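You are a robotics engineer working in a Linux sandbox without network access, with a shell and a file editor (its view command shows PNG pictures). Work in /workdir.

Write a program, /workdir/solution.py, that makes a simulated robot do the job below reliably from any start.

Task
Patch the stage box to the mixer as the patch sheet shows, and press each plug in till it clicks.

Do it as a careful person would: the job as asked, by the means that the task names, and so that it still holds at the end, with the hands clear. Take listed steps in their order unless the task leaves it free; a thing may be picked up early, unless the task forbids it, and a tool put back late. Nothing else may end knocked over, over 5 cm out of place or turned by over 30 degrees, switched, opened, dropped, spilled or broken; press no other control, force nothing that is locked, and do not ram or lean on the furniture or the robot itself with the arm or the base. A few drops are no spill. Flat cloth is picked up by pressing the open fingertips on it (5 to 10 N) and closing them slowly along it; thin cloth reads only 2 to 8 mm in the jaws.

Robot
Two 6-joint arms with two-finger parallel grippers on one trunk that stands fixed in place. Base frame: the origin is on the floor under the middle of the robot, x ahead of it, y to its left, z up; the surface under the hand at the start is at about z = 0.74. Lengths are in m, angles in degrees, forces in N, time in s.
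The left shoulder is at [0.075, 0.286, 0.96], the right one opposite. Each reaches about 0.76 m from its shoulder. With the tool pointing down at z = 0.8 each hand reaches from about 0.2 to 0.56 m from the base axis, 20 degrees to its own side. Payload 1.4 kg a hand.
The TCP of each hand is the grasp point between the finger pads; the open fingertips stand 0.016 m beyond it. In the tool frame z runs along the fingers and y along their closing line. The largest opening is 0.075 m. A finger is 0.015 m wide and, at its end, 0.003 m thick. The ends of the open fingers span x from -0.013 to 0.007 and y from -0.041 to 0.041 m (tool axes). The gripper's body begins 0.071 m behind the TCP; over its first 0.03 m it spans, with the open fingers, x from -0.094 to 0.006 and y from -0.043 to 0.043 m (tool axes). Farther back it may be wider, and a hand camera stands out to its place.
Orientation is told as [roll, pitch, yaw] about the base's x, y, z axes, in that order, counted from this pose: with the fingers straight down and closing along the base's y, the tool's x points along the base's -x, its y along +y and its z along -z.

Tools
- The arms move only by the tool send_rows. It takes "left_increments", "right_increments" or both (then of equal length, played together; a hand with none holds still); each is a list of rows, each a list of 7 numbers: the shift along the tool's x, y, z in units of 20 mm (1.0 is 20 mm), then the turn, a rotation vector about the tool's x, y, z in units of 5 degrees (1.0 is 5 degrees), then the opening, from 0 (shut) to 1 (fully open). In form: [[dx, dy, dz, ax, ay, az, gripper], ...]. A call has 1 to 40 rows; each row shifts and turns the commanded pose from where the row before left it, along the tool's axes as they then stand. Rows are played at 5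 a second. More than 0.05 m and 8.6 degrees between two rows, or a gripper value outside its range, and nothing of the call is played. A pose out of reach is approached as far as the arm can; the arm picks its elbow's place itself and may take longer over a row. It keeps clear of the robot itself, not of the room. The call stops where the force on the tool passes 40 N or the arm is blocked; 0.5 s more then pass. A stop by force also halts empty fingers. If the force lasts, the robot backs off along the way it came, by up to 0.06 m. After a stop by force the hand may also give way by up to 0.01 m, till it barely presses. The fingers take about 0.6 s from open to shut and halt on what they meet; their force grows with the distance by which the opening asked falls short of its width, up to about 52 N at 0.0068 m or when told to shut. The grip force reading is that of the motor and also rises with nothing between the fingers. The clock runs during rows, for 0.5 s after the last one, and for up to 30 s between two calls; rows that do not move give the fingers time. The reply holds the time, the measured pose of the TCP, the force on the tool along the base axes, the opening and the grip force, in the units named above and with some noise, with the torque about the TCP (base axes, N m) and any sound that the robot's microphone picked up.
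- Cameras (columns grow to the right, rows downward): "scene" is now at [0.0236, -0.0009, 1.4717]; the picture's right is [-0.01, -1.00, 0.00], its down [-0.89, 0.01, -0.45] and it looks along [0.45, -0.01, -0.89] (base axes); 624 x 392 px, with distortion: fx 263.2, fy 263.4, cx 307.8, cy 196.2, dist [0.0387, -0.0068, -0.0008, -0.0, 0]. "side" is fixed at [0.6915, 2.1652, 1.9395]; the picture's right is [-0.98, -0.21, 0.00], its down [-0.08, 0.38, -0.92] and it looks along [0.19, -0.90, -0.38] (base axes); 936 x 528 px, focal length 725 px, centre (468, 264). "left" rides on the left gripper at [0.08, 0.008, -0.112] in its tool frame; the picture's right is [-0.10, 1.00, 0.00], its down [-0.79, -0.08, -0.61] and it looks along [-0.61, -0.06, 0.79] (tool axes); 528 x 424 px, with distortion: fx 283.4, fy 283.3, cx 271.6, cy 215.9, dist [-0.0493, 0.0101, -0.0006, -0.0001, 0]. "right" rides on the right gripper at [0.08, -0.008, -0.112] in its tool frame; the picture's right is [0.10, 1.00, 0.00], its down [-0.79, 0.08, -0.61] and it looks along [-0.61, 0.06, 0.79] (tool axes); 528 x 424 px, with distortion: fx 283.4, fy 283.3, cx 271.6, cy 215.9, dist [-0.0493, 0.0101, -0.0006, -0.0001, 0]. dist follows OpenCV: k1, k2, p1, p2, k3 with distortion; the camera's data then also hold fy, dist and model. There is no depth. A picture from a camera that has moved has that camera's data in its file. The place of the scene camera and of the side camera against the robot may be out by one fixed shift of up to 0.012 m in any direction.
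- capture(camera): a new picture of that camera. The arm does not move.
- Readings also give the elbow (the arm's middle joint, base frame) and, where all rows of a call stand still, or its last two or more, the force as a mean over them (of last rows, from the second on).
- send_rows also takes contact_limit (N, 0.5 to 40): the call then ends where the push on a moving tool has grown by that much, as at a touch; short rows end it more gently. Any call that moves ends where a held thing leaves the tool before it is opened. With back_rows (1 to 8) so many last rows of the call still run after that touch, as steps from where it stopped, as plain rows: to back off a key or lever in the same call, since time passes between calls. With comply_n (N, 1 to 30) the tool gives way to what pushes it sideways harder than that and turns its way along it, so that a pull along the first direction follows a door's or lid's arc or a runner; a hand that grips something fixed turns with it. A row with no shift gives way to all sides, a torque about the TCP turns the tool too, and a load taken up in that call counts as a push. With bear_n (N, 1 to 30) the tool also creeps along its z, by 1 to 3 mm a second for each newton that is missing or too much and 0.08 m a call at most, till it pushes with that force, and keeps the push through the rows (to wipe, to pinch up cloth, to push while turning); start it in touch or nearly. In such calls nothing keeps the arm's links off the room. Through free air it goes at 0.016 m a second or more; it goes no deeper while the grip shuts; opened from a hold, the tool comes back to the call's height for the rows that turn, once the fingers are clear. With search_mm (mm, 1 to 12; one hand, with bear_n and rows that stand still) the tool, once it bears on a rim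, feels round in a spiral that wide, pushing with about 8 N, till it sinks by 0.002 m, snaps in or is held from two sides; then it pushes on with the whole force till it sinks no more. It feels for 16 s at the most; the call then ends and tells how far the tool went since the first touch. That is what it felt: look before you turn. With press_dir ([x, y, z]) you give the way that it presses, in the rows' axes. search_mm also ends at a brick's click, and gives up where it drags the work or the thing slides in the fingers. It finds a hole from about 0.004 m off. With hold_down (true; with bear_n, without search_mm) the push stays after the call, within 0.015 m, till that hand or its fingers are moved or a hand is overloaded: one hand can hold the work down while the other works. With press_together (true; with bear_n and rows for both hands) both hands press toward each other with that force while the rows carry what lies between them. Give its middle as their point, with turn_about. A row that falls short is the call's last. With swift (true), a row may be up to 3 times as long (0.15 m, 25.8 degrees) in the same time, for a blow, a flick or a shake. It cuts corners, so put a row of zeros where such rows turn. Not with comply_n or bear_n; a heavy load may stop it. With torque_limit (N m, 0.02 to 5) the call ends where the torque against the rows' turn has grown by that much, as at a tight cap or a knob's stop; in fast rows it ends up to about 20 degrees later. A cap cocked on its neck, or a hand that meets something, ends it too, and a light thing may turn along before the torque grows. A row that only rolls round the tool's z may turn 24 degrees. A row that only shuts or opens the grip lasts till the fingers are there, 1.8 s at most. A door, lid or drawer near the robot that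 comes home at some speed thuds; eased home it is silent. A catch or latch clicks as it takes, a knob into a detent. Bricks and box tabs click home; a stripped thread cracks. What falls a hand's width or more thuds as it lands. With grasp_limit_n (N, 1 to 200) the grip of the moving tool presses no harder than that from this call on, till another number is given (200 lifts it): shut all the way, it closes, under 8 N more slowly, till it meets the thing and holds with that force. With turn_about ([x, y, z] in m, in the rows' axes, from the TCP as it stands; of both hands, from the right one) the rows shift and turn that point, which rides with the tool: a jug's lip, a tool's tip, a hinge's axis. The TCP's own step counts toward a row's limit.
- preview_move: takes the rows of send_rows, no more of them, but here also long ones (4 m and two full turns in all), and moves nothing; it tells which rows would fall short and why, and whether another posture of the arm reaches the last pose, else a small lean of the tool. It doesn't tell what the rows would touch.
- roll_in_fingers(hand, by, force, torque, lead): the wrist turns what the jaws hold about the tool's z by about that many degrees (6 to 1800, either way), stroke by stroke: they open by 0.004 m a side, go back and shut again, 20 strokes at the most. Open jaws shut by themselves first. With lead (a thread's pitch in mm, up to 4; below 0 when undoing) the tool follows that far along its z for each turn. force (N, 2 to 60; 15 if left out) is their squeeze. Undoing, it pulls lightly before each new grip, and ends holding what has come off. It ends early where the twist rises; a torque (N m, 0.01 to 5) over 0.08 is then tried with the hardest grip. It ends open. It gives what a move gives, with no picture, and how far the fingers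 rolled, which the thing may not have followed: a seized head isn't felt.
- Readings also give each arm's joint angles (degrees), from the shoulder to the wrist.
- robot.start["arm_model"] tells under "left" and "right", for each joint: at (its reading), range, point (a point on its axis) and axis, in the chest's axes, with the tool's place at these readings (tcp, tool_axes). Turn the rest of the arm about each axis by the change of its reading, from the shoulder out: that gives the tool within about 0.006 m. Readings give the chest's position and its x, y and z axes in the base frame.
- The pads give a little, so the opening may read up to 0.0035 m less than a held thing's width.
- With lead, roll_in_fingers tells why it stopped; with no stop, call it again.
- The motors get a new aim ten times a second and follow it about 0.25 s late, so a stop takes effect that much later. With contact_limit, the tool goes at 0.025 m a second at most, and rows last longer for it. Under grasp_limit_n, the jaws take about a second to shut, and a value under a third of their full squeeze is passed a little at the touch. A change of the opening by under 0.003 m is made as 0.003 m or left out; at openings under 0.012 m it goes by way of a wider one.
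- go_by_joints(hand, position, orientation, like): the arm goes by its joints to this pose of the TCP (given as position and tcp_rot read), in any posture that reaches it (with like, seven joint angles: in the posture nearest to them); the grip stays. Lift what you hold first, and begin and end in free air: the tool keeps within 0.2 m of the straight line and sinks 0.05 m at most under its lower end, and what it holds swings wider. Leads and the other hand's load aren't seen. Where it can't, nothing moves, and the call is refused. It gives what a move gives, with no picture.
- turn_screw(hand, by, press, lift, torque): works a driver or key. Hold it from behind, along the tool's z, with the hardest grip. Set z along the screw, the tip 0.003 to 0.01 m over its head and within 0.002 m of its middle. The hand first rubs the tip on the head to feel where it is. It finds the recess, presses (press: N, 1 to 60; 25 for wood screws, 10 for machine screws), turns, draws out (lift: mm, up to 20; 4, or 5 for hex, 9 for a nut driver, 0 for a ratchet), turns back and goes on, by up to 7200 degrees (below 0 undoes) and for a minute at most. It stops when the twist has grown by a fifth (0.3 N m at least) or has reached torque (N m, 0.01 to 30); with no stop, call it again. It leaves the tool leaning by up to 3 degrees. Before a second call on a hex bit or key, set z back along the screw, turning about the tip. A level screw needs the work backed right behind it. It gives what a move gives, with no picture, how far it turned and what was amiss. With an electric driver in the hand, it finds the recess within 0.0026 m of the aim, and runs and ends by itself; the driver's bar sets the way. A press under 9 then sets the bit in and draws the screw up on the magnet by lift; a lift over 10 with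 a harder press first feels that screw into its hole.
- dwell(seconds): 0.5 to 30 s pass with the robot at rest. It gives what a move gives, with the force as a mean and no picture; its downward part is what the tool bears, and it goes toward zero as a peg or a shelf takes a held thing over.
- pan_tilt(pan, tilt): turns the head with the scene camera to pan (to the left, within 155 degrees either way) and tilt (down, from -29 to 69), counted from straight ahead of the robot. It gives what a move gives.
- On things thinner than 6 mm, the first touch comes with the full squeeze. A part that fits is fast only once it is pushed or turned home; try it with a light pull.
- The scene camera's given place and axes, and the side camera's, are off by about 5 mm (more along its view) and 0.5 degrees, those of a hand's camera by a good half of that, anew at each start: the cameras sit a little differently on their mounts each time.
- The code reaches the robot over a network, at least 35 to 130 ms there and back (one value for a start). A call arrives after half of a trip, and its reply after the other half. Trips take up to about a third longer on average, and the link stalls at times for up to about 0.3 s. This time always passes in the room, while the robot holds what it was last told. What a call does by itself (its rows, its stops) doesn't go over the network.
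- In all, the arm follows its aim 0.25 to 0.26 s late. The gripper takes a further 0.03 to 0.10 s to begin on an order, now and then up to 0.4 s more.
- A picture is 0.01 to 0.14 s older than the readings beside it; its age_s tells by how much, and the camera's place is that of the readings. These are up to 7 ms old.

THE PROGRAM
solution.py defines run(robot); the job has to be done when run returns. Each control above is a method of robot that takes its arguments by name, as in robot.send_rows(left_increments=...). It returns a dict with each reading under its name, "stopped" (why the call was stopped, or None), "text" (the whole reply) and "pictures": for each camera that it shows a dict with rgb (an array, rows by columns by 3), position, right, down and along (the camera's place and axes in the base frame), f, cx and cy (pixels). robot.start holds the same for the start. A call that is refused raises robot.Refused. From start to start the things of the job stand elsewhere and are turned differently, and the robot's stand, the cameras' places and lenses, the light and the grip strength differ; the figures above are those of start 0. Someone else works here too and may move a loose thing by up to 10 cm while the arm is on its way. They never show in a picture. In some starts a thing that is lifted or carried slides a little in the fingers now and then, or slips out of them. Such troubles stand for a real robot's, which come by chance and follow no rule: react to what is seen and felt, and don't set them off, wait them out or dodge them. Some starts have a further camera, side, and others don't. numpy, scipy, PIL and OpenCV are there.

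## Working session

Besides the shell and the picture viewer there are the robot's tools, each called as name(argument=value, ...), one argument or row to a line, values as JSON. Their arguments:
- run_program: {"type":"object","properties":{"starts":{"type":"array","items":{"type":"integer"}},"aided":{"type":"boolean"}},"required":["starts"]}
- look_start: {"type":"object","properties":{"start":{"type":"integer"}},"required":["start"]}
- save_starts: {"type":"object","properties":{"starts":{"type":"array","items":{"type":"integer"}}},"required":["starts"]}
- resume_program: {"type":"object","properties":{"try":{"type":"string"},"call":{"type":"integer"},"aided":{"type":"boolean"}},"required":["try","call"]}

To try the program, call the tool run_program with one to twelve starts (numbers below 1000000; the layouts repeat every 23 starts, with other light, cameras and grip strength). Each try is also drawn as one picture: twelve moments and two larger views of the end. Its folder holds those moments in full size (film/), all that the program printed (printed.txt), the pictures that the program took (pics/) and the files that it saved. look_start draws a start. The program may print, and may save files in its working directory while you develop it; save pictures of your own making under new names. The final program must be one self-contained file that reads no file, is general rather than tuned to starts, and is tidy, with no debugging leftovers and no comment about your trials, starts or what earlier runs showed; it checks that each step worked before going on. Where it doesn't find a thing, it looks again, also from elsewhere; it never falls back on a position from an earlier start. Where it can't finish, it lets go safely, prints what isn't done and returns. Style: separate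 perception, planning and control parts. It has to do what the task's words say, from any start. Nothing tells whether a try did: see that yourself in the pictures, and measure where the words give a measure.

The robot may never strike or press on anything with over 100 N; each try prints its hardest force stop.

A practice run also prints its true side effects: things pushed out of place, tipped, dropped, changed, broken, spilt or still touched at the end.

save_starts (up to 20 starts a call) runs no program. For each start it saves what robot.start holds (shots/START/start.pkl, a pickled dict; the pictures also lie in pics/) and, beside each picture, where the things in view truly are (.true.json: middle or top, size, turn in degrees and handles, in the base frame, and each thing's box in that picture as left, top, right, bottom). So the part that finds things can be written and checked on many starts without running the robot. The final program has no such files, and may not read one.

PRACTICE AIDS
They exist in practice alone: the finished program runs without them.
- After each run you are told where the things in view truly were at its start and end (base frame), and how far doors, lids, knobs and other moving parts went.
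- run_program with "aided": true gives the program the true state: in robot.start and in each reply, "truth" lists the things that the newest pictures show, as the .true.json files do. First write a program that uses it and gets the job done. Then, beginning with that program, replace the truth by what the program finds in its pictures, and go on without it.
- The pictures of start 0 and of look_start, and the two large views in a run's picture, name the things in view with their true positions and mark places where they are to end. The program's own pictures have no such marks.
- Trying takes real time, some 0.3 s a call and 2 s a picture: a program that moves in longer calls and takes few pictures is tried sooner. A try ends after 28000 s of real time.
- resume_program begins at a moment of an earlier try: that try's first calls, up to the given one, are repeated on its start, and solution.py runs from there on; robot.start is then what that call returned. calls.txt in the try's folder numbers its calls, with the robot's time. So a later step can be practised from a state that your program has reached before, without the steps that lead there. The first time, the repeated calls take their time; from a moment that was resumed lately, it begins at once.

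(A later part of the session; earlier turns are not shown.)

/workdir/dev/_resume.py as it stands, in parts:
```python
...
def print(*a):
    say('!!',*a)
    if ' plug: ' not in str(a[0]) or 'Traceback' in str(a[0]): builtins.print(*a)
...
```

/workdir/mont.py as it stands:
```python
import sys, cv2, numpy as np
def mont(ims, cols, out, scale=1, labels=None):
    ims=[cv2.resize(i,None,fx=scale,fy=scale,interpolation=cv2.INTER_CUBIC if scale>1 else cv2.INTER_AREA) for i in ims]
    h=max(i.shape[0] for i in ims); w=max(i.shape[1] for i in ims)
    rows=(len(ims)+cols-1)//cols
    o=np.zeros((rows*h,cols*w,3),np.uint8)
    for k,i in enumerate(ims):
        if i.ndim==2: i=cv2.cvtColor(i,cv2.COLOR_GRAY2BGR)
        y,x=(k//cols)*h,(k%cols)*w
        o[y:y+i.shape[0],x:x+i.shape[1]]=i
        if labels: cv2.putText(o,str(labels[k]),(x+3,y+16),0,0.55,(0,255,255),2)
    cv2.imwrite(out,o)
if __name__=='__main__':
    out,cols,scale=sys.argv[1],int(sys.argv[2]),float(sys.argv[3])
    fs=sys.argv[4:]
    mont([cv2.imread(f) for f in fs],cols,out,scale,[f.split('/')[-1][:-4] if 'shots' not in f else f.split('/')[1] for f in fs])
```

View /workdir/v/a.png

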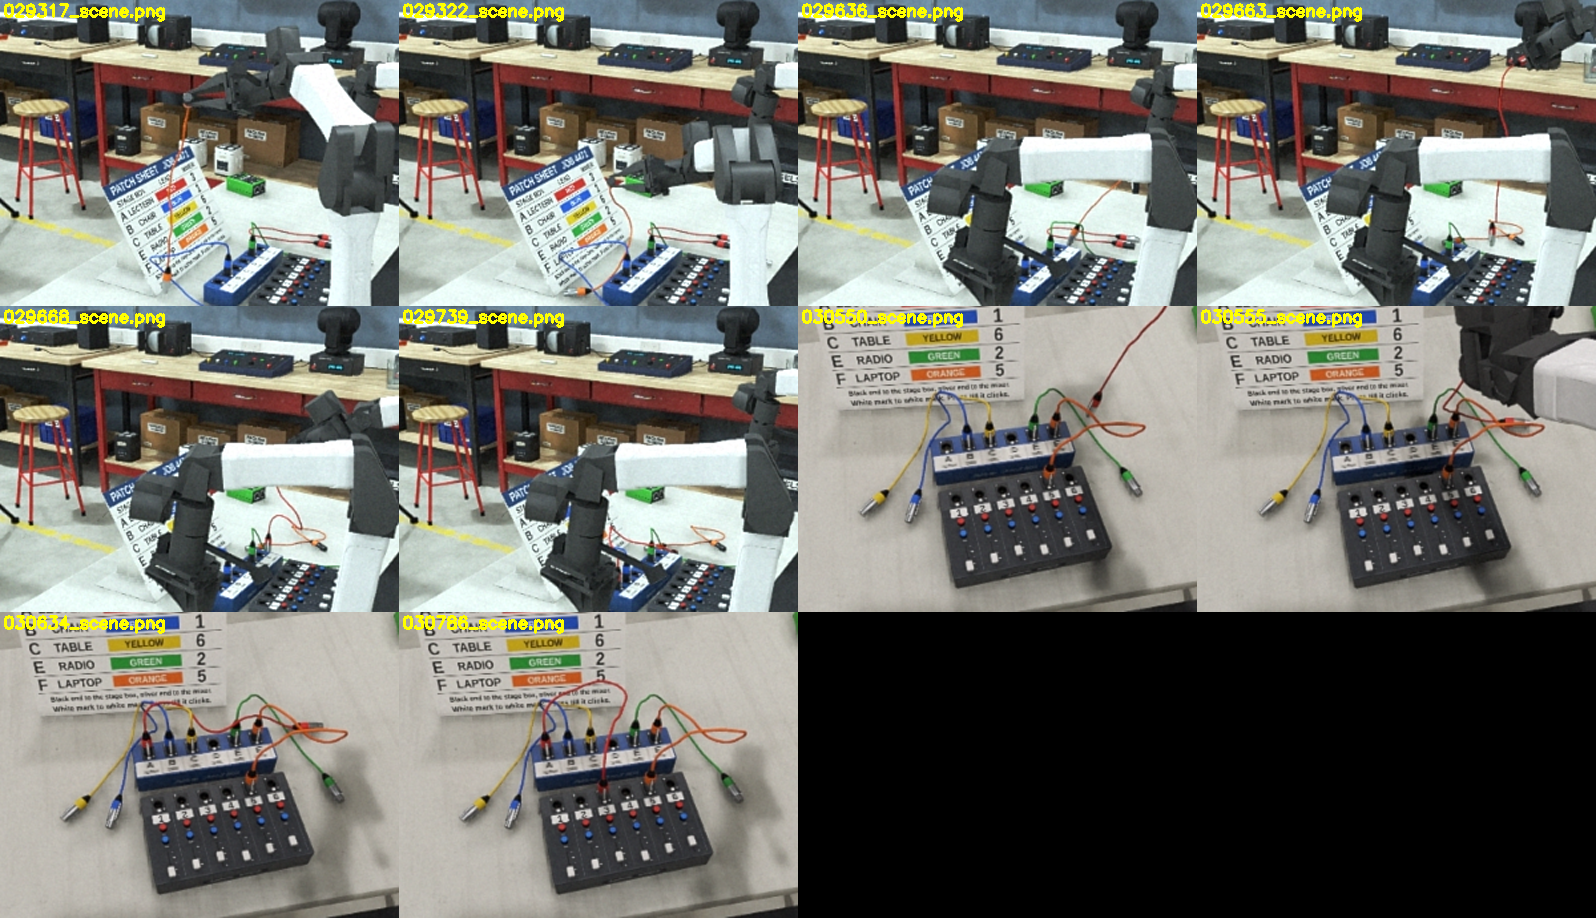

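```bash
cd /workdir && grep -n -B14 -m1 'missed' runs/029_start58/log.txt | cut -c1-140; ls runs/029_start58/pics | grep png | head -30 | tr '\n' ' '; python3 - <<'EOF'
import glob,cv2
from mont import mont
fs=[f for f in sorted(glob.glob('runs/029*/pics/*.png')) if '/000' not in f and 'scene' not in f][4:8]+sorted(glob.glob('runs/029*/film/*.png'))[2:4]
print(fs)
mont([cv2.resize(cv2.imread(f),(528,424)) for f in fs],3,'v/a.png',1,[f[-13:] for f in fs])
EOF
```

```text
15- study_grasp left N7 b114 f29 w18.1
16- > lift_clear orange female plug call17 t405 cpu11
17-  hoist [array([ 440.,  156., 1296.]), array([ 446.,   49., 1096.])] land [476.7  94.6 751.4]
18-  travel shot
19- lift_clear shot
20-> hand_over orange female plug call32 t423 cpu11
21- next_hand_over R34 b32 f15 at [373. 120. 981.] gap 7
22- pic7 left fit orange female share 0.90 n53 sc1.2 fr0.14 st1 [ 0.6  0.3  0.9  0.4 -0.8 -1. ] 
23- study_grasp left N6 b113 f30 w18.1
24- pic8 right fit orange female share 0.83 n63 sc3.8 fr0.12 st1 [ 0.9 -1.9  1.4  0.2  1.2 -0.2] 
25- settle [ 0.2  2.3 -1.3 -0.3  0.   0. ]
26- pic9 right fit orange female share 0.89 n68 sc3.8 fr0.12 st1 [-0.   0.4  1.   0.2 -0.4 -0.1] 
27- settle [ 0.8 -0.5  1.  -0.1  0.   0.1]
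28- grip w30.8
29:!! orange female plug: the right hand missed the orange female plug
292_left.png 298_left.png 301_left.png 306_left.png 317_scene.png 322_scene.png 327_left.png 335_right.png 338_right.png 636_scene.png 640_right.png 646_right.png 648_right.png 653_right.png 663_scene.png 668_scene.png 673_right.png 682_left.png 684_left.png 697_left.png 707_left.png 713_left.png 716_left.png 721_left.png 724_left.png 726_left.png 739_scene.png ['runs/029_start58/pics/327_left.png', 'runs/029_start58/pics/335_right.png', 'runs/029_start58/pics/338_right.png', 'runs/029_start58/pics/640_right.png', 'runs/029_start58/film/02_88s.png', 'runs/029_start58/film/03_130s.png']
```

View /workdir/v/a.png

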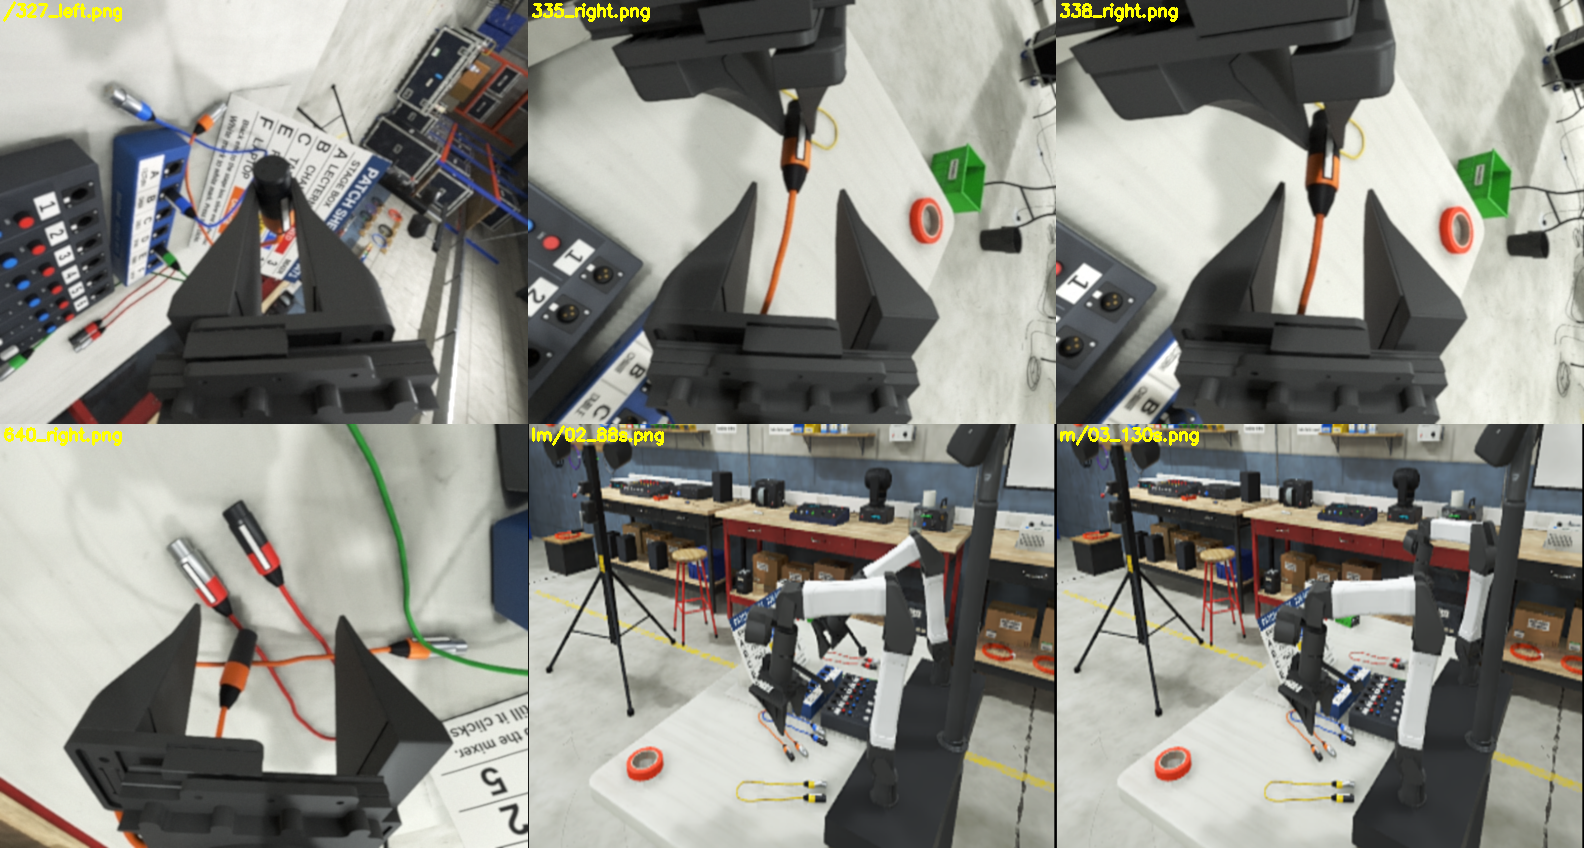

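```bash
cd /workdir && wc -l src/* && sed -n 1,330p src/80_job.py
```

```text
    40 src/00_head.py
   137 src/10_geometry.py
    65 src/12_gripper.py
   248 src/20_picture.py
   123 src/30_panels.py
   280 src/35_plugs.py
    74 src/40_sheet.py
    84 src/50_calibration.py
   227 src/60_space.py
   352 src/65_grasps.py
   152 src/70_control.py
   732 src/80_job.py
  2514 total
# ======================================================================================================================
# The job
# ======================================================================================================================

CALIBRATION_VIEWS = [(0.26, (0, -5, 0)), (0.21, (-20, -30, -25)), (0.22, (15, 10, -70)), (0.22, (-15, 5, 35)),
                     (0.2, (10, -40, 10))]
END_ON, STEEP, RAISED = 22 * DEG, 0.62, 4 * MM
SOCKET_TRIES = [(0, None), (0, 14 * MM * Y), (1.5 * MM, -14 * MM * Y), (-1.5 * MM, 17 * MM * X), (3 * MM, -18 * MM * X),
                (-3 * MM, None)]
SIDES = np.arange(36) * 10 * DEG


class Plug:
    """One end of a lead: its socket, its last known pose, and the odds of its stripe being on each side of that pose."""

    def __init__(self, colour, kind, socket_name):
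        self.colour, self.kind, self.panel = colour, kind, PANEL_OF[kind]
        self.index = SOCKET_NAMES[self.panel].index(socket_name)
        self.pose, self.odds, self.partner = None, np.ones(len(SIDES)), None
        self.setbacks, self.hold_ups, self.failed_grasps, self.failed_meetings = 0, 0, [], []

    def __str__(self):
        return f"{self.colour} {self.kind} plug"

    def socket(self, calibration):
        return socket_pose(calibration.panel(self.panel), self.index)

    def middle(self):
        return apply(self.pose, 22 * MM * Z)

    def mismatch(self, fit):
        """Below 0 where a fit of the lead's colour looks like this end rather than the other."""
        looks = np.nan_to_num(fit.front - SILVER) * (10 if self.kind == "female" else -10)
        near = self.pose is not None and np.linalg.norm(fit.pose[:3, 3] - self.pose[:3, 3]) < 0.015
        return max(looks, -1.5) - 0.7 * near + 2 * (1 - fit.share)

    def note(self, fit, picture, afresh=False):
        """Takes in a fit. Where it shows no stripe, the pose is rolled to where the stripe most likely is."""
        self.pose = fit.pose
        if fit.with_stripe:
            self.odds = np.where(SIDES == 0, 1, 0.002)
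            return
        outward = -ring(SIDES)
        points = STRIPE_RADIUS * outward[:, None] + np.linspace(*STRIPE, 6)[:, None] * Z
        shown = picture.shows(apply(fit.pose, points.reshape(-1, 3))).reshape(len(SIDES), -1).mean(1)
        shown *= np.clip((outward @ unit(apply(inverse(fit.pose), picture.pose[:3, 3]) - points.mean((0, 1))) - 0.3) / 0.3, 0, 1)
        odds = (1 if afresh else self.odds) * (1 - 0.97 * shown ** 2)
        best = (np.exp(3 * np.cos(SIDES - SIDES[:, None])) @ odds).argmax()
        self.pose, self.odds = fit.pose @ frame(turn(SIDES[best] * Z)), np.roll(odds, -best)


class Job:
    """Carries out the patch, one plug after the other."""

    def __init__(self, robot):
        self.calibration = Calibration()
        self.arms = Arms(robot, self.calibration)
        self.room = Room(self.calibration)
        self.plugs, self.random = [], np.random.default_rng(0)
        self.hand = self.held = self.held_in_sight = self.leash = self.picked_at = None
        self.panel_fits, self.checked_panels = [], set()

    # ---- getting about

    def posture(self, hand):
        return Posture(hand, self.arms.joints(hand), self.arms.opening(hand), self.held if hand == self.hand else None)

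    def travel(self, hand, joints, opening=None, stride=3):
        """Goes to joint angles by a free way; the fingers are set first. An empty hand works free of a cord that has
        hooked on."""
        if np.abs(joints - self.arms.joints(hand)).max() < 1.5 * DEG and opening is None:
            return
        if opening is not None:
            self.arms.grip(hand, opening)
        for _ in range(6):
            if self.arms.travel(hand, self.route(hand, joints), stride):
                return
            if hand == self.hand:
                break
            self.give_way(hand)
            stride = 1
        raise HeldUp(hand)

    def route(self, hand, joints):
        load = (self.held, self.leash) if hand == self.hand else ()
        return plan_route(self.room, hand, self.arms.joints(hand), joints, self.arms.opening(hand), self.posture(OTHER[hand]), *load)

    def give_way(self, hand):
        joints = plan_giving_way(self.room, hand, self.arms.tool(hand), self.arms.lags[hand], self.posture(OTHER[hand]), self.random)
        with suppress(Trouble):
            self.arms.travel(hand, self.route(hand, joints), 1)

    def travel_to(self, hand, pose, opening=None):
        joints, margin = solve_joints(hand, pose)
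        if margin < 0.5 * DEG:
            raise Trouble(f"the {hand} hand cannot reach its place")
        self.travel(hand, joints, opening)

    def park(self, hand):
        self.travel(hand, PARKING[hand])

    def view(self, hand, target, distance, orientation, opening=None):
        """A picture of a point, with the tool about at an orientation that is given as for the left hand."""
        self.park(OTHER[hand])
        rotation = tool_rotation(*np.multiply(orientation, (SIDE[hand], 1, SIDE[hand])))
        joints, cost = plan_view(self.room, hand, np.asarray(target), distance, rotation, self.posture(OTHER[hand]))
        if cost == np.inf:
            raise Trouble(f"the {hand} hand cannot look there")
        self.travel(hand, joints, opening)
        return self.arms.picture(hand)

    def look_down(self, target, distance, wobble=0.0, slant=0.0):
        """A picture from above, by the nearer hand or by the one that holds a plug."""
        hand = self.hand or HANDS[int(target[1] < self.mixer_row()[1] / 2)]
        out = target - arm_base(hand)
        orientation = (0, 8 - slant, SIDE[hand] * np.arctan2(out[1], out[0]) / DEG) + self.random.normal(0, wobble, 3) * (1, 1, 2)
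        return self.view(hand, target, distance, orientation, None if self.hand else FULL_OPENING)

    def sweep(self, hints, spread, count):
        """Yields pictures that cover more and more of the table, beginning round the hinted points."""
        points = box_corners(np.arange(0.17, 0.68, 0.03), np.arange(-0.75, 0.75, 0.03), [self.calibration.table() + 0.01])
        points = points[self.room.sheet.gap(points) > 0]
        odds = (1 + (np.linalg.norm((points[:, None] - hints)[..., :2], axis=-1).min(1) / spread) ** 2) ** -2.0
        nearness = np.exp(-((points[:, None] - points) ** 2).sum(-1) / 0.07 ** 2)
        for _ in range(count):
            aim = (nearness @ odds).argmax()
            odds *= 1 - 0.7 * nearness[aim]
            try:
                picture = self.look_down(points[aim], 0.3)
            except Trouble:
                continue
            yield picture
            seen = np.all([picture.shows(points + 0.03 * way) for way in (X, -X, Y, -Y)], 0)
            odds *= 1 - 0.98 * (seen & (unit(picture.pose[:3, 3] - points)[:, 2] > STEEP))

    # ---- the panels

    def mixer_row(self):
        """The middle of the mixer's sockets, as far as it is known yet."""
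        for name, behind in zip(PANELS, (0, 0.12)):
            if name in self.calibration.place_of:
                return apply(self.calibration.panel(name), -behind * X)
        return np.array([0.4, -0.05, NOMINAL_TABLE + PANEL_HEIGHT])

    def sight_panels(self, picture, names=PANELS, leeway=0.01):
        """Looks for panels anywhere in a picture. Returns whether all were found."""
        fits = {name: find_panel(picture, name, self.calibration.table() + PANEL_HEIGHT) for name in names}
        for name, fit in fits.items():
            if fit is not None:
                moved = name not in self.calibration.place_of or separation(self.calibration.panel(name), fit.pose)[0] > leeway
                self.calibration.add_sight(picture.hand, picture.read, picture.pose, name, fit, moved)
        if any(fits.values()):
            self.calibration.solve()
        return all(fits.values())

    def calibrate(self):
        """Shows the panels to each hand's camera from several sides."""
        for hand in HANDS:
            pictures = []
            for distance, orientation in CALIBRATION_VIEWS * 3:
                lost = len(pictures) > 0 and len(self.calibration.sights[hand]) < len(pictures)
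                target = self.mixer_row() + (0.02, 0.02 * SIDE[hand], 0) + lost * self.random.uniform(-1, 1, 3) * (0.06, 0.15, 0)
                try:
                    pictures.append(self.view(hand, target, distance + 0.05 * lost, orientation, FULL_OPENING))
                except Trouble:
                    continue
                self.sight_panels(pictures[-1], leeway=0.045 if len(self.calibration.sights[hand]) < 5 else 0.02)
                if len(self.calibration.place_of) == len(PANELS):
                    self.room.keep_off_sheet()
                    if len(pictures) >= len(CALIBRATION_VIEWS) and len(self.calibration.sights[hand]) >= 6:
                        break
            else:
                raise Trouble(f"the {hand} hand's camera does not find the mixer and the stage box")
            self.calibration.mount_fits[hand] = fit_mount(hand, pictures)
            self.calibration.solve()

    def find_panel_again(self, name):
        for wobble in (0, 10, 15, 20):
            target = apply(self.calibration.panel(name), -0.02 * X) + self.random.normal(0, wobble * 2 * MM, 3) * (1, 1, 0)
            with suppress(Trouble):
                if self.sight_panels(self.look_down(target, 0.25, wobble), [name], leeway=3 * MM):
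                    return self.checked_panels.add(name)

    def panels_in_place(self, picture):
        """Checks the panels that a picture shows enough of, and looks for any that is not where it was."""
        for name in PANELS:
            fit = fit_panel(picture, name, self.calibration.panel(name), 5 * MM, 2 * DEG)
            steep = unit(picture.pose[:3, 3] - fit.pose[:3, 3])[2] > 0.5
            if steep and fit.expected > 60 and (fit.share < 0.35 or separation(self.calibration.panel(name), fit.pose)[0] > 0.012):
                self.find_panel_again(name)

    # ---- the sheet

    def read_sheet(self):
        """Looks at the sheet till each of its cells has read the same twice, and lists the plugs that it calls for."""
        readings = {(row, column): [] for row in range(len(ROW_X)) for column in COLUMN_Y}
        target, sheet = apply(self.calibration.panel("stage box"), (0.2, 0, 0.07)), None
        for number in range(16):
            wobble = self.random.normal(0, min(number / 3, 1), 3)
            try:
                picture = self.view(HANDS[(number + 1) % 2], target + wobble * (0, 0.03 if sheet is not None else 0.1, 0.02),
                                    0.38, (0, -46, 0) + 6 * wobble, FULL_OPENING)
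            except Trouble:
                continue
            pose = find_sheet(picture, self.calibration.table())
            if pose is None:
                continue
            sheet = pose
            self.room.keep_off_sheet(sheet)
            for cell, texts in readings.items():
                texts += filter(None, [read_cell(picture, sheet, *cell)])
            unsure = unsure_cells(readings)
            if not unsure:
                break
            target = apply(sheet, np.mean([(ROW_X[row], 0.6 * COLUMN_Y[column], 0) for row, column in unsure], 0))
        else:
            raise Trouble("the patch sheet cannot be read")
        for row in range(len(ROW_X)):
            ends = [Plug(readings[row, "lead"][-1], kind, readings[row, PANEL_OF[kind]][-1]) for kind in KINDS]
            ends[0].partner, ends[1].partner = ends[::-1]
            self.plugs += ends

    # ---- finding plugs

    def loose_plugs(self):
        return [plug for plug in self.plugs if plug not in self.room.seated]

    def scan(self, picture, colours, near=None):
        """Notes the loose plugs of some colours that a picture shows (within 0.15 of a point), and returns them."""
        found, table = [], self.calibration.table()

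        def worth_trying(spot):
            return (-picture.rays([spot])[0, 2] > STEEP and all(picture.off_ray(spot, band) > 0.015 for band in seated)
                    and (near is None or picture.off_ray(spot, near) < 0.15))

        for colour in colours:
            seated = [apply(plug.socket(self.calibration), AT_BAND[:3, 3]) for plug in self.room.seated if plug.colour == colour]
            ends = [plug for plug in self.loose_plugs() if plug.colour == colour]
            least_score = 2.3 if any(end.setbacks for end in ends) else 2.8
            fits = find_plugs(picture, colour, None if ends[1:] else ends[0].kind, table, worth_trying, least_score) if ends else []
            for plug, fit in sorted(((plug, fit) for plug in ends for fit in fits), key=lambda pair: pair[0].mismatch(pair[1])):
                if plug not in found and fit in fits and (plug.mismatch(fit) < 0 or len(ends) == 1):
                    plug.note(fit, picture, afresh=True)
                    found.append(plug)
                    fits.remove(fit)
        return found

    def survey(self):
        beside_mixer = apply(self.calibration.panel("mixer"), [(-0.07, y, 0) for y in (-0.29, 0.26, 0.4)])
        for picture in self.sweep(beside_mixer, 0.15, 8):
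            self.scan(picture, {plug.colour for plug in self.plugs if plug.pose is None})
            if all(plug.pose is not None for plug in self.plugs):
                break

    def look_closely(self, plug):
        """Looks where a plug is thought to lie, and at what lies round it. Returns whether it is there."""
        target = plug.middle()
        target[2] = min(target[2], self.room.ground(target) + 0.03)
        try:
            picture = self.look_down(target, 0.22, min(6 * plug.setbacks, 15), 35 * (abs(plug.pose[2, 2]) > 0.8))
        except Trouble:
            return False
        found = self.scan(picture, HUES, target)
        if plug not in found:
            fit = fit_plug(picture, plug.colour, plug.kind, plug.pose, springs(0.012, 10 * DEG, AT_BAND))
            if fit.good() and fit.count > 30 and fit.score > 2:
                plug.note(fit, picture, afresh=True)
                found.append(plug)
        self.panels_in_place(picture)
        return plug in found and np.linalg.norm(plug.middle() - target) < 0.06

    def look_into_sockets(self, plugs, views=2):
        """Looks for plugs of one panel in their sockets. Returns how far above home each that is there stands."""
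        name, heights = plugs[0].panel, {}
        for number in range(views):
            unseen = [plug for plug in plugs if plug not in heights]
            if not unseen:
                break
            target = np.mean([apply(plug.socket(self.calibration), 0.015 * Z) for plug in unseen], 0)
            hand = HANDS[(int(target[1] < self.mixer_row()[1] / 2) + number) % 2]
            try:
                picture = self.view(hand, target, 0.21, (0, -20, 0) + self.random.normal(0, 4 * number, 3), FULL_OPENING)
            except Trouble:
                continue
            panel = fit_panel(picture, name, self.calibration.panel(name), 5 * MM, 0.7 * DEG)
            if panel.share < 0.4:
                self.find_panel_again(name)
                continue
            for plug in unseen:
                home = socket_pose(panel.pose, plug.index) @ shift(z=NOSE_LENGTH[plug.kind] - HOME_DEPTH[plug.kind])
                fit = fit_plug(picture, plug.colour, plug.kind, home, springs((MM, MM, 5 * MM), 2 * DEG), with_nose=False)
                if fit.good() or fit.share > 0.55 and fit.count > 20:
                    heights[plug], plug.pose = step_between(home, fit.pose)[2], fit.pose
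        return heights

    def locate(self, plug):
        """Ends with the plug's pose known from a close look."""
        if plug.pose is not None and separation(plug.pose, plug.socket(self.calibration))[0] < 0.04:
            height = self.look_into_sockets([plug]).get(plug, np.inf)
            self.room.seated += [plug] * int(height < RAISED)
            if height < np.inf:
                return
        for _ in range(2):
            before = plug.pose
            if before is not None and self.look_closely(plug):
                return
            if plug.pose is before:
                break
        hints = [end.middle() for end in (plug, plug.partner) if end.pose is not None] or [self.mixer_row()]
        for picture in self.sweep(np.array(hints[:1]), 0.1 + 0.04 * plug.setbacks, 10):
            if plug in self.scan(picture, [plug.colour]) and self.look_closely(plug):
                return
        raise Trouble(f"the {plug} is nowhere to be seen")

    def refit(self, plug, picture, shifts, turns, about=AT_BAND, at_socket=False):
        """Follows a plug into a new picture; returns its pose with the roll it had, or None if it is not seen. At its
        socket its nose need not show, but its stripe has to."""
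        before = plug.pose
        if abs(unit(picture.pose[:3, 3] - plug.middle()) @ before[:3, 2]) > np.cos(END_ON):
            return before
        fit = fit_plug(picture, plug.colour, plug.kind, before, springs(shifts, turns, about), not at_socket)
        if not fit.good() or at_socket and not fit.with_stripe:
            return None
        plug.note(fit, picture)
        return unrolled(fit.pose, before)

    # ---- handling a plug

    def trailed(self, plug, point):
        """Where a plug's tail will be once the other end of its cord has been taken to a point."""
```

```bash
cd /workdir && sed -n 330,800p src/80_job.py
```

```text
        """Where a plug's tail will be once the other end of its cord has been taken to a point."""
        tail = apply(plug.pose, TAIL * Z)
        slack = np.sqrt(max((CORD_LENGTH - 0.06) ** 2 - (point[2] - tail[2]) ** 2, 0.01))
        way = (point - tail) * (1, 1, 0)
        return tail + unit(way) * max(np.linalg.norm(way) - slack, 0)

    def planner(self, plug):
        partner, socket = plug.partner, plug.socket(self.calibration)
        if partner in self.room.seated:
            point, spare = apply(partner.socket(self.calibration), TAIL * Z), 0.09 + 0.015 * min(plug.setbacks, 4)
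        else:
            point, spare = self.trailed(plug if partner.pose is None else partner, apply(socket, (TAIL + 0.03) * Z)), 0.05
        self.leash = Leash(point, CORD_LENGTH - spare)
        return GraspPlanner(self.room, socket, self.leash, plug.setbacks, plug.failed_meetings)

    def neighbours(self, *plugs):
        others = [other for other in self.loose_plugs() if other not in plugs and other.pose is not None]
        return np.array([apply(other.pose, PLUG_SPINE) for other in others]).reshape(-1, 3)

    def check_grip(self, plug):
        if not self.arms.holds_plug(self.hand):
            raise Trouble(f"the {plug} is not in the {self.hand} hand")

    def study_grasp(self, plug, at_socket=False):
        """Sees how the plug sits in the hand that holds it, and returns the picture. Behind a cord it is not taken to
        have slipped far."""
        self.check_grip(plug)
        picture = self.arms.picture(self.hand)
        plug.pose = picture.tool @ inverse(self.held)
        across = unit(self.held[:3, 1] * (1, 1, 0))
        pinch = frame(np.c_[np.cross(across, Z), across, Z], self.held[2, 3] * Z)
        hidden = at_socket and picture.under_cords(apply(plug.pose, PLUG_SPINE[1:]), plug.colour).any()
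        for give in (0.8,) if hidden else (2.5, 7):
            seen = self.refit(plug, picture, (give * MM, MM, give * MM), (2 * DEG, 2.4 * give * DEG, 10 * DEG), pinch, at_socket)
            if seen is not None:
                break
        self.held, self.held_in_sight = inverse(plug.pose) @ picture.tool, seen is not None
        return picture

    def close_in(self, plug, hand, pose, grasp, tolerance):
        """From the backed-off pose, takes the open fingers round a plug, looking once more on the way, and shuts them."""
        self.arms.settle(hand, pose @ grasp @ shift(z=-22 * MM), 2 * MM, tries=2)
        seen = self.refit(plug, self.arms.picture(hand), 2 * MM, (2 * DEG, 2 * DEG, 10 * DEG))
        if seen is None:
            raise Trouble(f"the {plug} is no longer before the {hand} hand")
        self.arms.settle(hand, unrolled(seen, pose) @ grasp, tolerance, tries=3)
        self.arms.grip(hand, 0)

    def let_go(self, hand):
        if hand == self.hand:
            self.hand = self.held = None
        self.arms.grip(hand, max(self.arms.grips[hand], LEAVING_OPENING))
        self.arms.move(hand, self.arms.tool(hand) @ shift(z=-BACK_OFF))

    def pull_aside(self, plug, hand, way):
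        """Lifts a plug by its pinched cord and lays it down again, nose first, a level shift away."""
        start, tail = self.arms.tool(hand), unit(plug.pose[:3, 2] * (1, 1, 0))
        down = way + (self.calibration.table() + PLUG_RADIUS + 5 * MM - apply(plug.pose, TAIL * Z)[2]) * Z
        high = (self.calibration.table() + 0.13 - start[2, 3]) * Z
        for offset in (high, high + way - 0.05 * tail, down + 0.06 * Z - 0.05 * tail, down):
            self.arms.move(hand, frame(position=offset) @ start)
        plug.pose = frame(position=down) @ plug.pose
        self.let_go(hand)

    def stretch(self, plug, way, **options):
        """Shifts the held plug as far along a way as a seated other end lets it. Returns whether it got there."""
        tool, shares = self.arms.tool(self.hand), np.linspace(1, 0, 21)
        tails = apply(tool @ inverse(self.held), TAIL * Z) + shares[:, None] * way
        free = (np.linalg.norm(tails - self.leash.point, axis=1) < self.leash.length) | (plug.partner not in self.room.seated)
        return self.arms.move(self.hand, frame(position=(shares * free).max() * way) @ tool, stride=2, **options)

    def tug(self, plug):
        """Draws the held plug outward, harder than usual, to free a cord that is caught under a panel's edge."""
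        mixer = self.calibration.panel("mixer")
        now, picked = apply(inverse(mixer), np.array([self.arms.tool(self.hand)[:3, 3], self.picked_at]))
        goal = np.array([picked[0] - 0.05, np.sign(picked[1]) * max(0.3, abs(picked[1]) + 0.05), max(now[2], 0.01)])
        self.stretch(plug, mixer[:3, :3] @ (goal - now), leeway=0.06)

    def free_cord(self, plug):
        """Tries in turn to lift the held plug's cord off what it has caught on, to tug it free, and to turn the hand
        out of a cord."""
        plug.hold_ups += 1
        toward_catch = 0.06 * unit(self.arms.lags[self.hand][0]) * (1, 1, 0)
        self.park(OTHER[self.hand])
        rise = self.calibration.table() + 0.33 - self.arms.tool(self.hand)[2, 3]
        if plug.hold_ups % 3 == 1:
            self.stretch(plug, toward_catch + rise * Z, leeway=0.025)
        elif plug.hold_ups % 3 == 2:
            self.tug(plug)
        else:
            self.give_way(self.hand)

    def pick(self, plug):
        self.locate(plug)
        if plug in self.room.seated:
            return
        planner, neighbours = self.planner(plug), self.neighbours(plug)
        options = planner.picks(plug.pose, neighbours, plug.failed_grasps)
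        if not options:
            raise Trouble(f"no hand can take the {plug} where it lies")
        _, hand, grasp, opening = options[0]
        self.park(OTHER[hand])
        self.travel_to(hand, plug.pose @ grasp @ shift(z=-BACK_OFF), opening)
        plug.failed_grasps.append(grasp)
        pose = self.refit(plug, self.arms.picture(hand), 4 * MM, (4 * DEG, 4 * DEG, 15 * DEG))
        if pose is None:
            raise Trouble(f"the {plug} is no longer where it was")
        self.close_in(plug, hand, pose, grasp, 1.2 * MM)
        if holds_cord(grasp):
            return self.pull_aside(plug, hand, planner.way_aside(plug.pose, neighbours))
        self.hand, self.held, self.picked_at = hand, inverse(plug.pose) @ self.arms.tool(hand), plug.middle()
        self.check_grip(plug)
        if not stands_in(pose, planner.socket) and not self.arms.move(hand, shift(z=0.06) @ self.arms.tool(hand)):
            self.tug(plug)
        self.study_grasp(plug)
        plug.failed_grasps.clear()
        if not stands_in(pose, planner.socket) and self.may_be_entwined(plug):
            self.lift_clear(plug, planner)

    def may_be_entwined(self, plug):
        """Whether a lead that is not begun lies on the same side as the loose end of one that is."""
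        return plug.partner not in self.room.seated and any(
            end.partner in self.room.seated and self.off_mixer(end) * self.off_mixer(plug) > 0 for end in self.loose_plugs())

    def lift_clear(self, plug, planner):
        """Lifts a whole lead off the table, so that no cord lies on it any more, and lays its other end down again."""
        landing = planner.landing_place(np.sign(self.off_mixer(plug)), self.neighbours(plug, plug.partner))
        for joints in planner.hoist(self.hand, self.held, plug.pose, landing):
            self.travel(self.hand, joints)
            plug.partner.pose, plug.pose = landing, self.arms.tool(self.hand) @ inverse(self.held)

    def put_down(self, plug):
        hand = self.hand
        now = self.arms.tool(hand) @ inverse(self.held)
        pose = self.planner(plug).resting_place(hand, self.held, now, self.neighbours(plug))
        self.travel_to(hand, shift(z=0.03) @ pose @ self.held)
        self.arms.move(hand, pose @ self.held)
        plug.pose = pose
        self.let_go(hand)

    def hand_over(self, plug, planner):
        giver, taker, near = self.hand, OTHER[self.hand], None
        for _ in range(4):
            grasp, near = planner.next_hand_over(giver, self.held, near)
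            plug.failed_meetings = planner.failed_meetings + [near]
            self.park(taker)
            self.travel_to(giver, near @ self.held)
            self.study_grasp(plug)
            self.travel_to(taker, unrolled(plug.pose, near) @ grasp @ shift(z=-BACK_OFF), TAKING_OPENING)
            pose = self.refit(plug, self.arms.picture(taker), 5 * MM, (3 * DEG, 3 * DEG, 15 * DEG))
            if pose is None:
                raise Trouble(f"the {taker} hand does not see the {plug}")
            self.held, pose = inverse(plug.pose) @ pose @ self.held, unrolled(pose, near)
            roll = inverse(pose) @ plug.pose
            if planner.cost_to_go(taker, inverse(roll) @ grasp) < planner.cost_to_go(taker, grasp) + 0.8:
                break
            near = near @ roll
        self.close_in(plug, taker, pose, grasp, 1.2 * MM)
        if not self.arms.holds_plug(taker):
            raise Trouble(f"the {taker} hand missed the {plug}")
        self.hand, self.held = taker, inverse(plug.pose) @ self.arms.tool(taker)
        plug.failed_meetings.pop()
        self.let_go(giver)
        self.travel(giver, PARKING[giver], stride=2)
        self.study_grasp(plug)

    # ---- plugging in

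    def sight_socket(self, plug):
        """Sees the held plug and its socket in one picture. Returns the socket's pose and where the nose's tip is in it.
        While cords hide the panel for a few pictures, its last good fit stands in."""
        picture = self.study_grasp(plug, at_socket=True)
        tip, panel = apply(plug.pose, -NOSE_LENGTH[plug.kind] * Z), self.calibration.panel(plug.panel)
        fit = fit_panel(picture, plug.panel, panel, 3.5 * MM, 0.7 * DEG)
        if fit.share < 0.8 and stands_in(plug.pose, socket_pose(panel, plug.index)):
            under_tip = frame(position=tip + 2 * MM * Z - socket_pose(panel, plug.index)[:3, 3]) @ panel
            fit = max(fit, fit_panel(picture, plug.panel, under_tip, 3.5 * MM, 1.5 * DEG), key=lambda fit: fit.merit)
        self.panel_fits.append(fit)
        checked = plug.panel in self.checked_panels
        good = [fit for fit in self.panel_fits[-5:] if fit.share > (0.3 if checked else 0.45) and fit.count > 25]
        if not good or not checked and len(self.panel_fits) == 1 and off_by_a_socket(picture, plug.panel, fit):
            raise PanelMoved(f"the {plug.panel} is not where it was")
        socket = socket_pose(good[-1].pose, plug.index)
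        return socket, apply(inverse(socket), tip)

    def hover(self, plug, socket, height):
        back, nose = inverse(self.held), NOSE_LENGTH[plug.kind]
        if separation(socket, self.arms.tool(self.hand) @ back)[1] > 25 * DEG:
            raise Trouble(f"the {plug} has turned in the fingers")
        self.arms.settle(self.hand, socket @ shift(z=nose + height) @ self.held, 0.7 * MM, apply(back, -nose * Z), back[:3, 2], 7)

    def line_up(self, plug, aside, detour):
        """Brings the nose just over its socket, or a little aside. By a detour it comes in low, to push away a cord that
        lies there. Returns the pose of the place that it is over."""
        self.hover(plug, self.sight_socket(plug)[0], 8 * MM)
        socket = self.sight_socket(plug)[0]
        for height in () if detour is None else (8 * MM, 2 * MM):
            self.arms.move(self.hand, socket @ shift(*detour) @ shift(z=NOSE_LENGTH[plug.kind] + height) @ self.held, 0.3)
        for _ in range(3):
            self.hover(plug, socket @ shift(*aside), 2.3 * MM)
            socket, tip = self.sight_socket(plug)
            if np.linalg.norm(tip[:2] - aside) < 1.3 * MM:
                break
        return socket @ shift(*aside)

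    def press(self, plug, socket, held, depth, force):
        """Presses the plug along its socket. Returns whether the hand has stayed over it, as far as the arm's give allows."""
        nose = NOSE_LENGTH[plug.kind]
        pose, tip = socket @ shift(z=nose - depth) @ held, apply(inverse(held), -nose * Z)
        self.arms.push(self.hand, self.room.pushing_aim(self.hand, pose, tip, -force * Z)[0])
        astray = step_between(socket, self.arms.tool(self.hand) @ inverse(held))
        return np.linalg.norm(astray[:2]) < (5 + 0.35 * force) * MM and np.linalg.norm(astray[3:]) < (6 + 0.15 * force) * DEG

    def drive_home(self, plug, socket, held):
        """Presses ever harder on a plug whose nose has entered, till it clicks. Returns whether it is home."""
        nose = NOSE_LENGTH[plug.kind]
        for _ in range(3):
            for force in range(10, 41, 4):
                if self.arms.clicked or not self.press(plug, socket, held, nose, force):
                    break
            self.arms.relax(self.hand)
            self.press(plug, socket, held, nose, 0)
            if self.arms.clicked:
                return True
            (socket, tip), held = self.sight_socket(plug), self.held
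            if force > 30 and self.held_in_sight and np.linalg.norm(tip + (HOME_DEPTH[plug.kind] + MM) * Z) < 3 * MM:
                return True
            if tip[2] > -4 * MM or np.linalg.norm(tip[:2]) > 5 * MM:
                break
        return False

    def try_socket(self, plug, aside, detour):
        """Feels with light presses whether the nose enters, and if so drives it home. Returns whether it is home."""
        socket = self.line_up(plug, aside, detour)
        nose, held, depths = NOSE_LENGTH[plug.kind], self.held, []
        self.arms.move(self.hand, socket @ shift(z=nose - 1.5 * MM) @ held, 0.1)
        for force in (3, 8):
            self.press(plug, socket, held, 2 * MM, force)
            depths += [] if self.arms.clicked else [-self.sight_socket(plug)[1][2]]
        if self.arms.clicked or depths[1] > np.clip(depths[0] + 0.8 * MM, 0.5 * MM, 2.5 * MM):
            if self.drive_home(plug, socket, held):
                return True
        self.press(plug, socket, held, 0, 0)
        self.arms.move(self.hand, socket @ shift(z=nose + 0.01) @ held, 0.3)
        return False

    def find_way_in(self, plug, planner):
        self.park(OTHER[self.hand])
        self.travel(self.hand, planner.upright_place(self.hand, self.held, plug.pose))
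        self.study_grasp(plug)
        if planner.insertion_cost(self.hand, self.held) == np.inf:
            raise Trouble(f"the {plug} has turned in the fingers")
        self.travel_to(self.hand, plug.socket(self.calibration) @ shift(z=NOSE_LENGTH[plug.kind] + 0.02) @ self.held)
        if not any(self.try_socket(plug, aside * unit(self.held[:2, 2]), detour) for aside, detour in SOCKET_TRIES):
            raise Trouble(f"the {plug} does not go in")

    def insert(self, plug, planner):
        hand, socket = self.hand, plug.socket(self.calibration)
        self.arms.clicked, self.panel_fits = False, []
        try:
            if not (stands_in(plug.pose, socket) and self.drive_home(plug, self.sight_socket(plug)[0], self.held)):
                self.find_way_in(plug, planner)
        except Trouble as trouble:
            tool = self.arms.tool(hand)
            if self.arms.holds_plug(hand) and separation(tool @ inverse(self.held), socket)[0] < 0.03:
                self.arms.move(hand, shift(z=0.03) @ tool, 0.3)
            if isinstance(trouble, PanelMoved):
                self.find_panel_again(plug.panel)
            raise
        self.room.seated.append(plug)
        self.checked_panels.clear()
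        if plug.partner.pose is not None and plug.partner not in self.room.seated:
            plug.partner.pose = frame(position=self.leash.point - apply(plug.partner.pose, TAIL * Z)) @ plug.partner.pose
        self.let_go(hand)
        self.travel(hand, PARKING[hand], stride=1)

    # ---- the whole job

    def advance(self, plug):
        """Takes the next step toward a plug's socket."""
        if self.hand is None:
            return self.pick(plug)
        planner = self.planner(plug)
        cost_to_go = planner.cost_to_go(self.hand, self.held)
        if stands_in(plug.pose, planner.socket) or planner.insertion_cost(self.hand, self.held) < max(3.5, cost_to_go + 0.5):
            return self.insert(plug, planner)
        if cost_to_go < np.inf:
            return self.hand_over(plug, planner)
        self.put_down(plug)

    def recover(self, plug, trouble):
        """Draws back each hand that does not hold the plug, and frees the plug's cord if that has caught."""
        if self.hand is not None:
            plug.pose = self.arms.tool(self.hand) @ inverse(self.held)
        for hand in HANDS:
            if hand != self.hand or not self.arms.holds_plug(hand):
                if self.arms.grips[hand] < FULL_OPENING and np.abs(self.arms.joints(hand) - PARKING[hand]).max() > 3 * DEG:
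                    self.let_go(hand)
                    with suppress(Trouble):
                        self.travel(hand, PARKING[hand], stride=1)
        if isinstance(trouble, HeldUp) and trouble.hand == self.hand:
            with suppress(Trouble):
                self.free_cord(plug)

    def patch(self, plug):
        """Works on a plug till it is in, or till it lies on the table after some setbacks."""
        limit, in_hand = plug.setbacks + 3, 0
        for steps in range(40):
            if plug in self.room.seated or self.hand is None and (plug.setbacks >= limit or steps >= 12):
                return
            try:
                in_hand = 0 if self.hand is None else in_hand
                if self.hand and (in_hand % 4 == 3 or steps >= 16):
                    self.put_down(plug)
                else:
                    self.advance(plug)
            except Trouble as trouble:
                print(f"{plug}: {trouble}")
                plug.setbacks, in_hand = plug.setbacks + 1, in_hand + 1
                self.recover(plug, trouble)
        raise Trouble(f"the {plug} can be neither plugged in nor put down")

    def off_mixer(self, plug):
        """How far to the left of the mixer's middle a plug's lead lies, as far as that is known."""
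        ends = [end.middle() for end in (plug, plug.partner) if end.pose is not None and end not in self.room.seated]
        return apply(inverse(self.calibration.panel("mixer")), np.mean(ends, 0))[1] if ends else 0

    def crosses_row(self, female):
        """Whether a stage box plug's cord lies along most of the box for as long as its other end is loose."""
        return np.sign(self.off_mixer(female)) * SOCKET_Y[female.index] < -0.03

    def awkwardness(self, plug):
        """The sort key for what to do next. The stage box is filled first, while no plug stands before it and no slack
        lies on it, and no cord is drawn over a lead that is not begun. The mixer ends follow from the topmost cord down;
        only a cord that lies along the box is taken off it at once."""
        if plug.kind == "male":
            begun = plug.partner in self.room.seated
            stage, rest = 0 if begun and self.crosses_row(plug.partner) else 2, [-self.room.seated.index(plug.partner) if begun else 1]
        else:
            others = [other for other in self.loose_plugs() if other.kind == "female" and other is not plug]
            in_the_way = sum(0 < self.off_mixer(other) * self.off_mixer(plug) < self.off_mixer(plug) ** 2 for other in others)
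            under_slack = sum((other.index - plug.index) * (other.index - plug.partner.index) <= 0 for other in others)
            stage, rest = 1, [plug.pose is None, in_the_way, self.crosses_row(plug) * (1 + under_slack)]
        return plug.setbacks // 6, stage, plug.setbacks // 3, *rest

    def patch_all(self):
        for _ in range(6 * len(self.plugs)):
            waiting = [plug for plug in self.loose_plugs() if plug.setbacks < 12]
            if waiting:
                self.patch(min(waiting, key=self.awkwardness))
            if self.arms.popped:
                self.inspect()

    def inspect(self):
        """Looks at all plugs that were put in. Those that stand raised count as loose again, and so do those that are
        not to be seen after a plug was heard to pop out. Returns whether all are still home."""
        unseen, self.arms.popped, amiss = np.inf if self.arms.popped else 0, False, []
        for name in PANELS:
            plugs = [plug for plug in self.room.seated if plug.panel == name]
            heights = self.look_into_sockets(plugs, 4) if plugs else {}
            raised = [plug for plug in heights if heights[plug] > RAISED]
            heights.update(self.look_into_sockets(raised) if raised else {})
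            amiss += [plug for plug in plugs if heights.get(plug, unseen) > RAISED]
        for plug in amiss:
            print(f"{plug}: not home in its socket")
            self.room.seated.remove(plug)
        return not amiss

    def work(self):
        self.calibrate()
        self.read_sheet()
        self.survey()
        for _ in range(3):
            self.patch_all()
            if self.inspect():
                break

    def withdraw(self):
        """Lets go, low over the table, of what a hand may still hold, and takes both hands out of the way."""
        if self.hand is not None:
            tool = self.arms.tool(self.hand)
            drop = max(tool[2, 3] - self.room.ground(tool[:3, 3]) - 0.04, 0)
            self.arms.move(self.hand, shift(z=-drop) @ tool, contact_limit=15)
            self.let_go(self.hand)
        for hand in HANDS * 2:
            try:
                self.park(hand)
            except Trouble:
                self.arms.move(hand, shift(z=0.05) @ self.arms.tool(hand))


def run(robot):
    job = Job(robot)
    for step in (job.work, job.withdraw):
        try:
            step()
        except Trouble as trouble:
            print(f"Given up: {trouble}")
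    undone = [f"the {plug} is not in {plug.panel} socket {SOCKET_NAMES[plug.panel][plug.index]}" for plug in job.loose_plugs()]
    if undone or not job.plugs:
        print("Not done:", "; ".join(undone) or "no lead is patched")
    else:
        print("All leads are patched as the sheet shows.")
```

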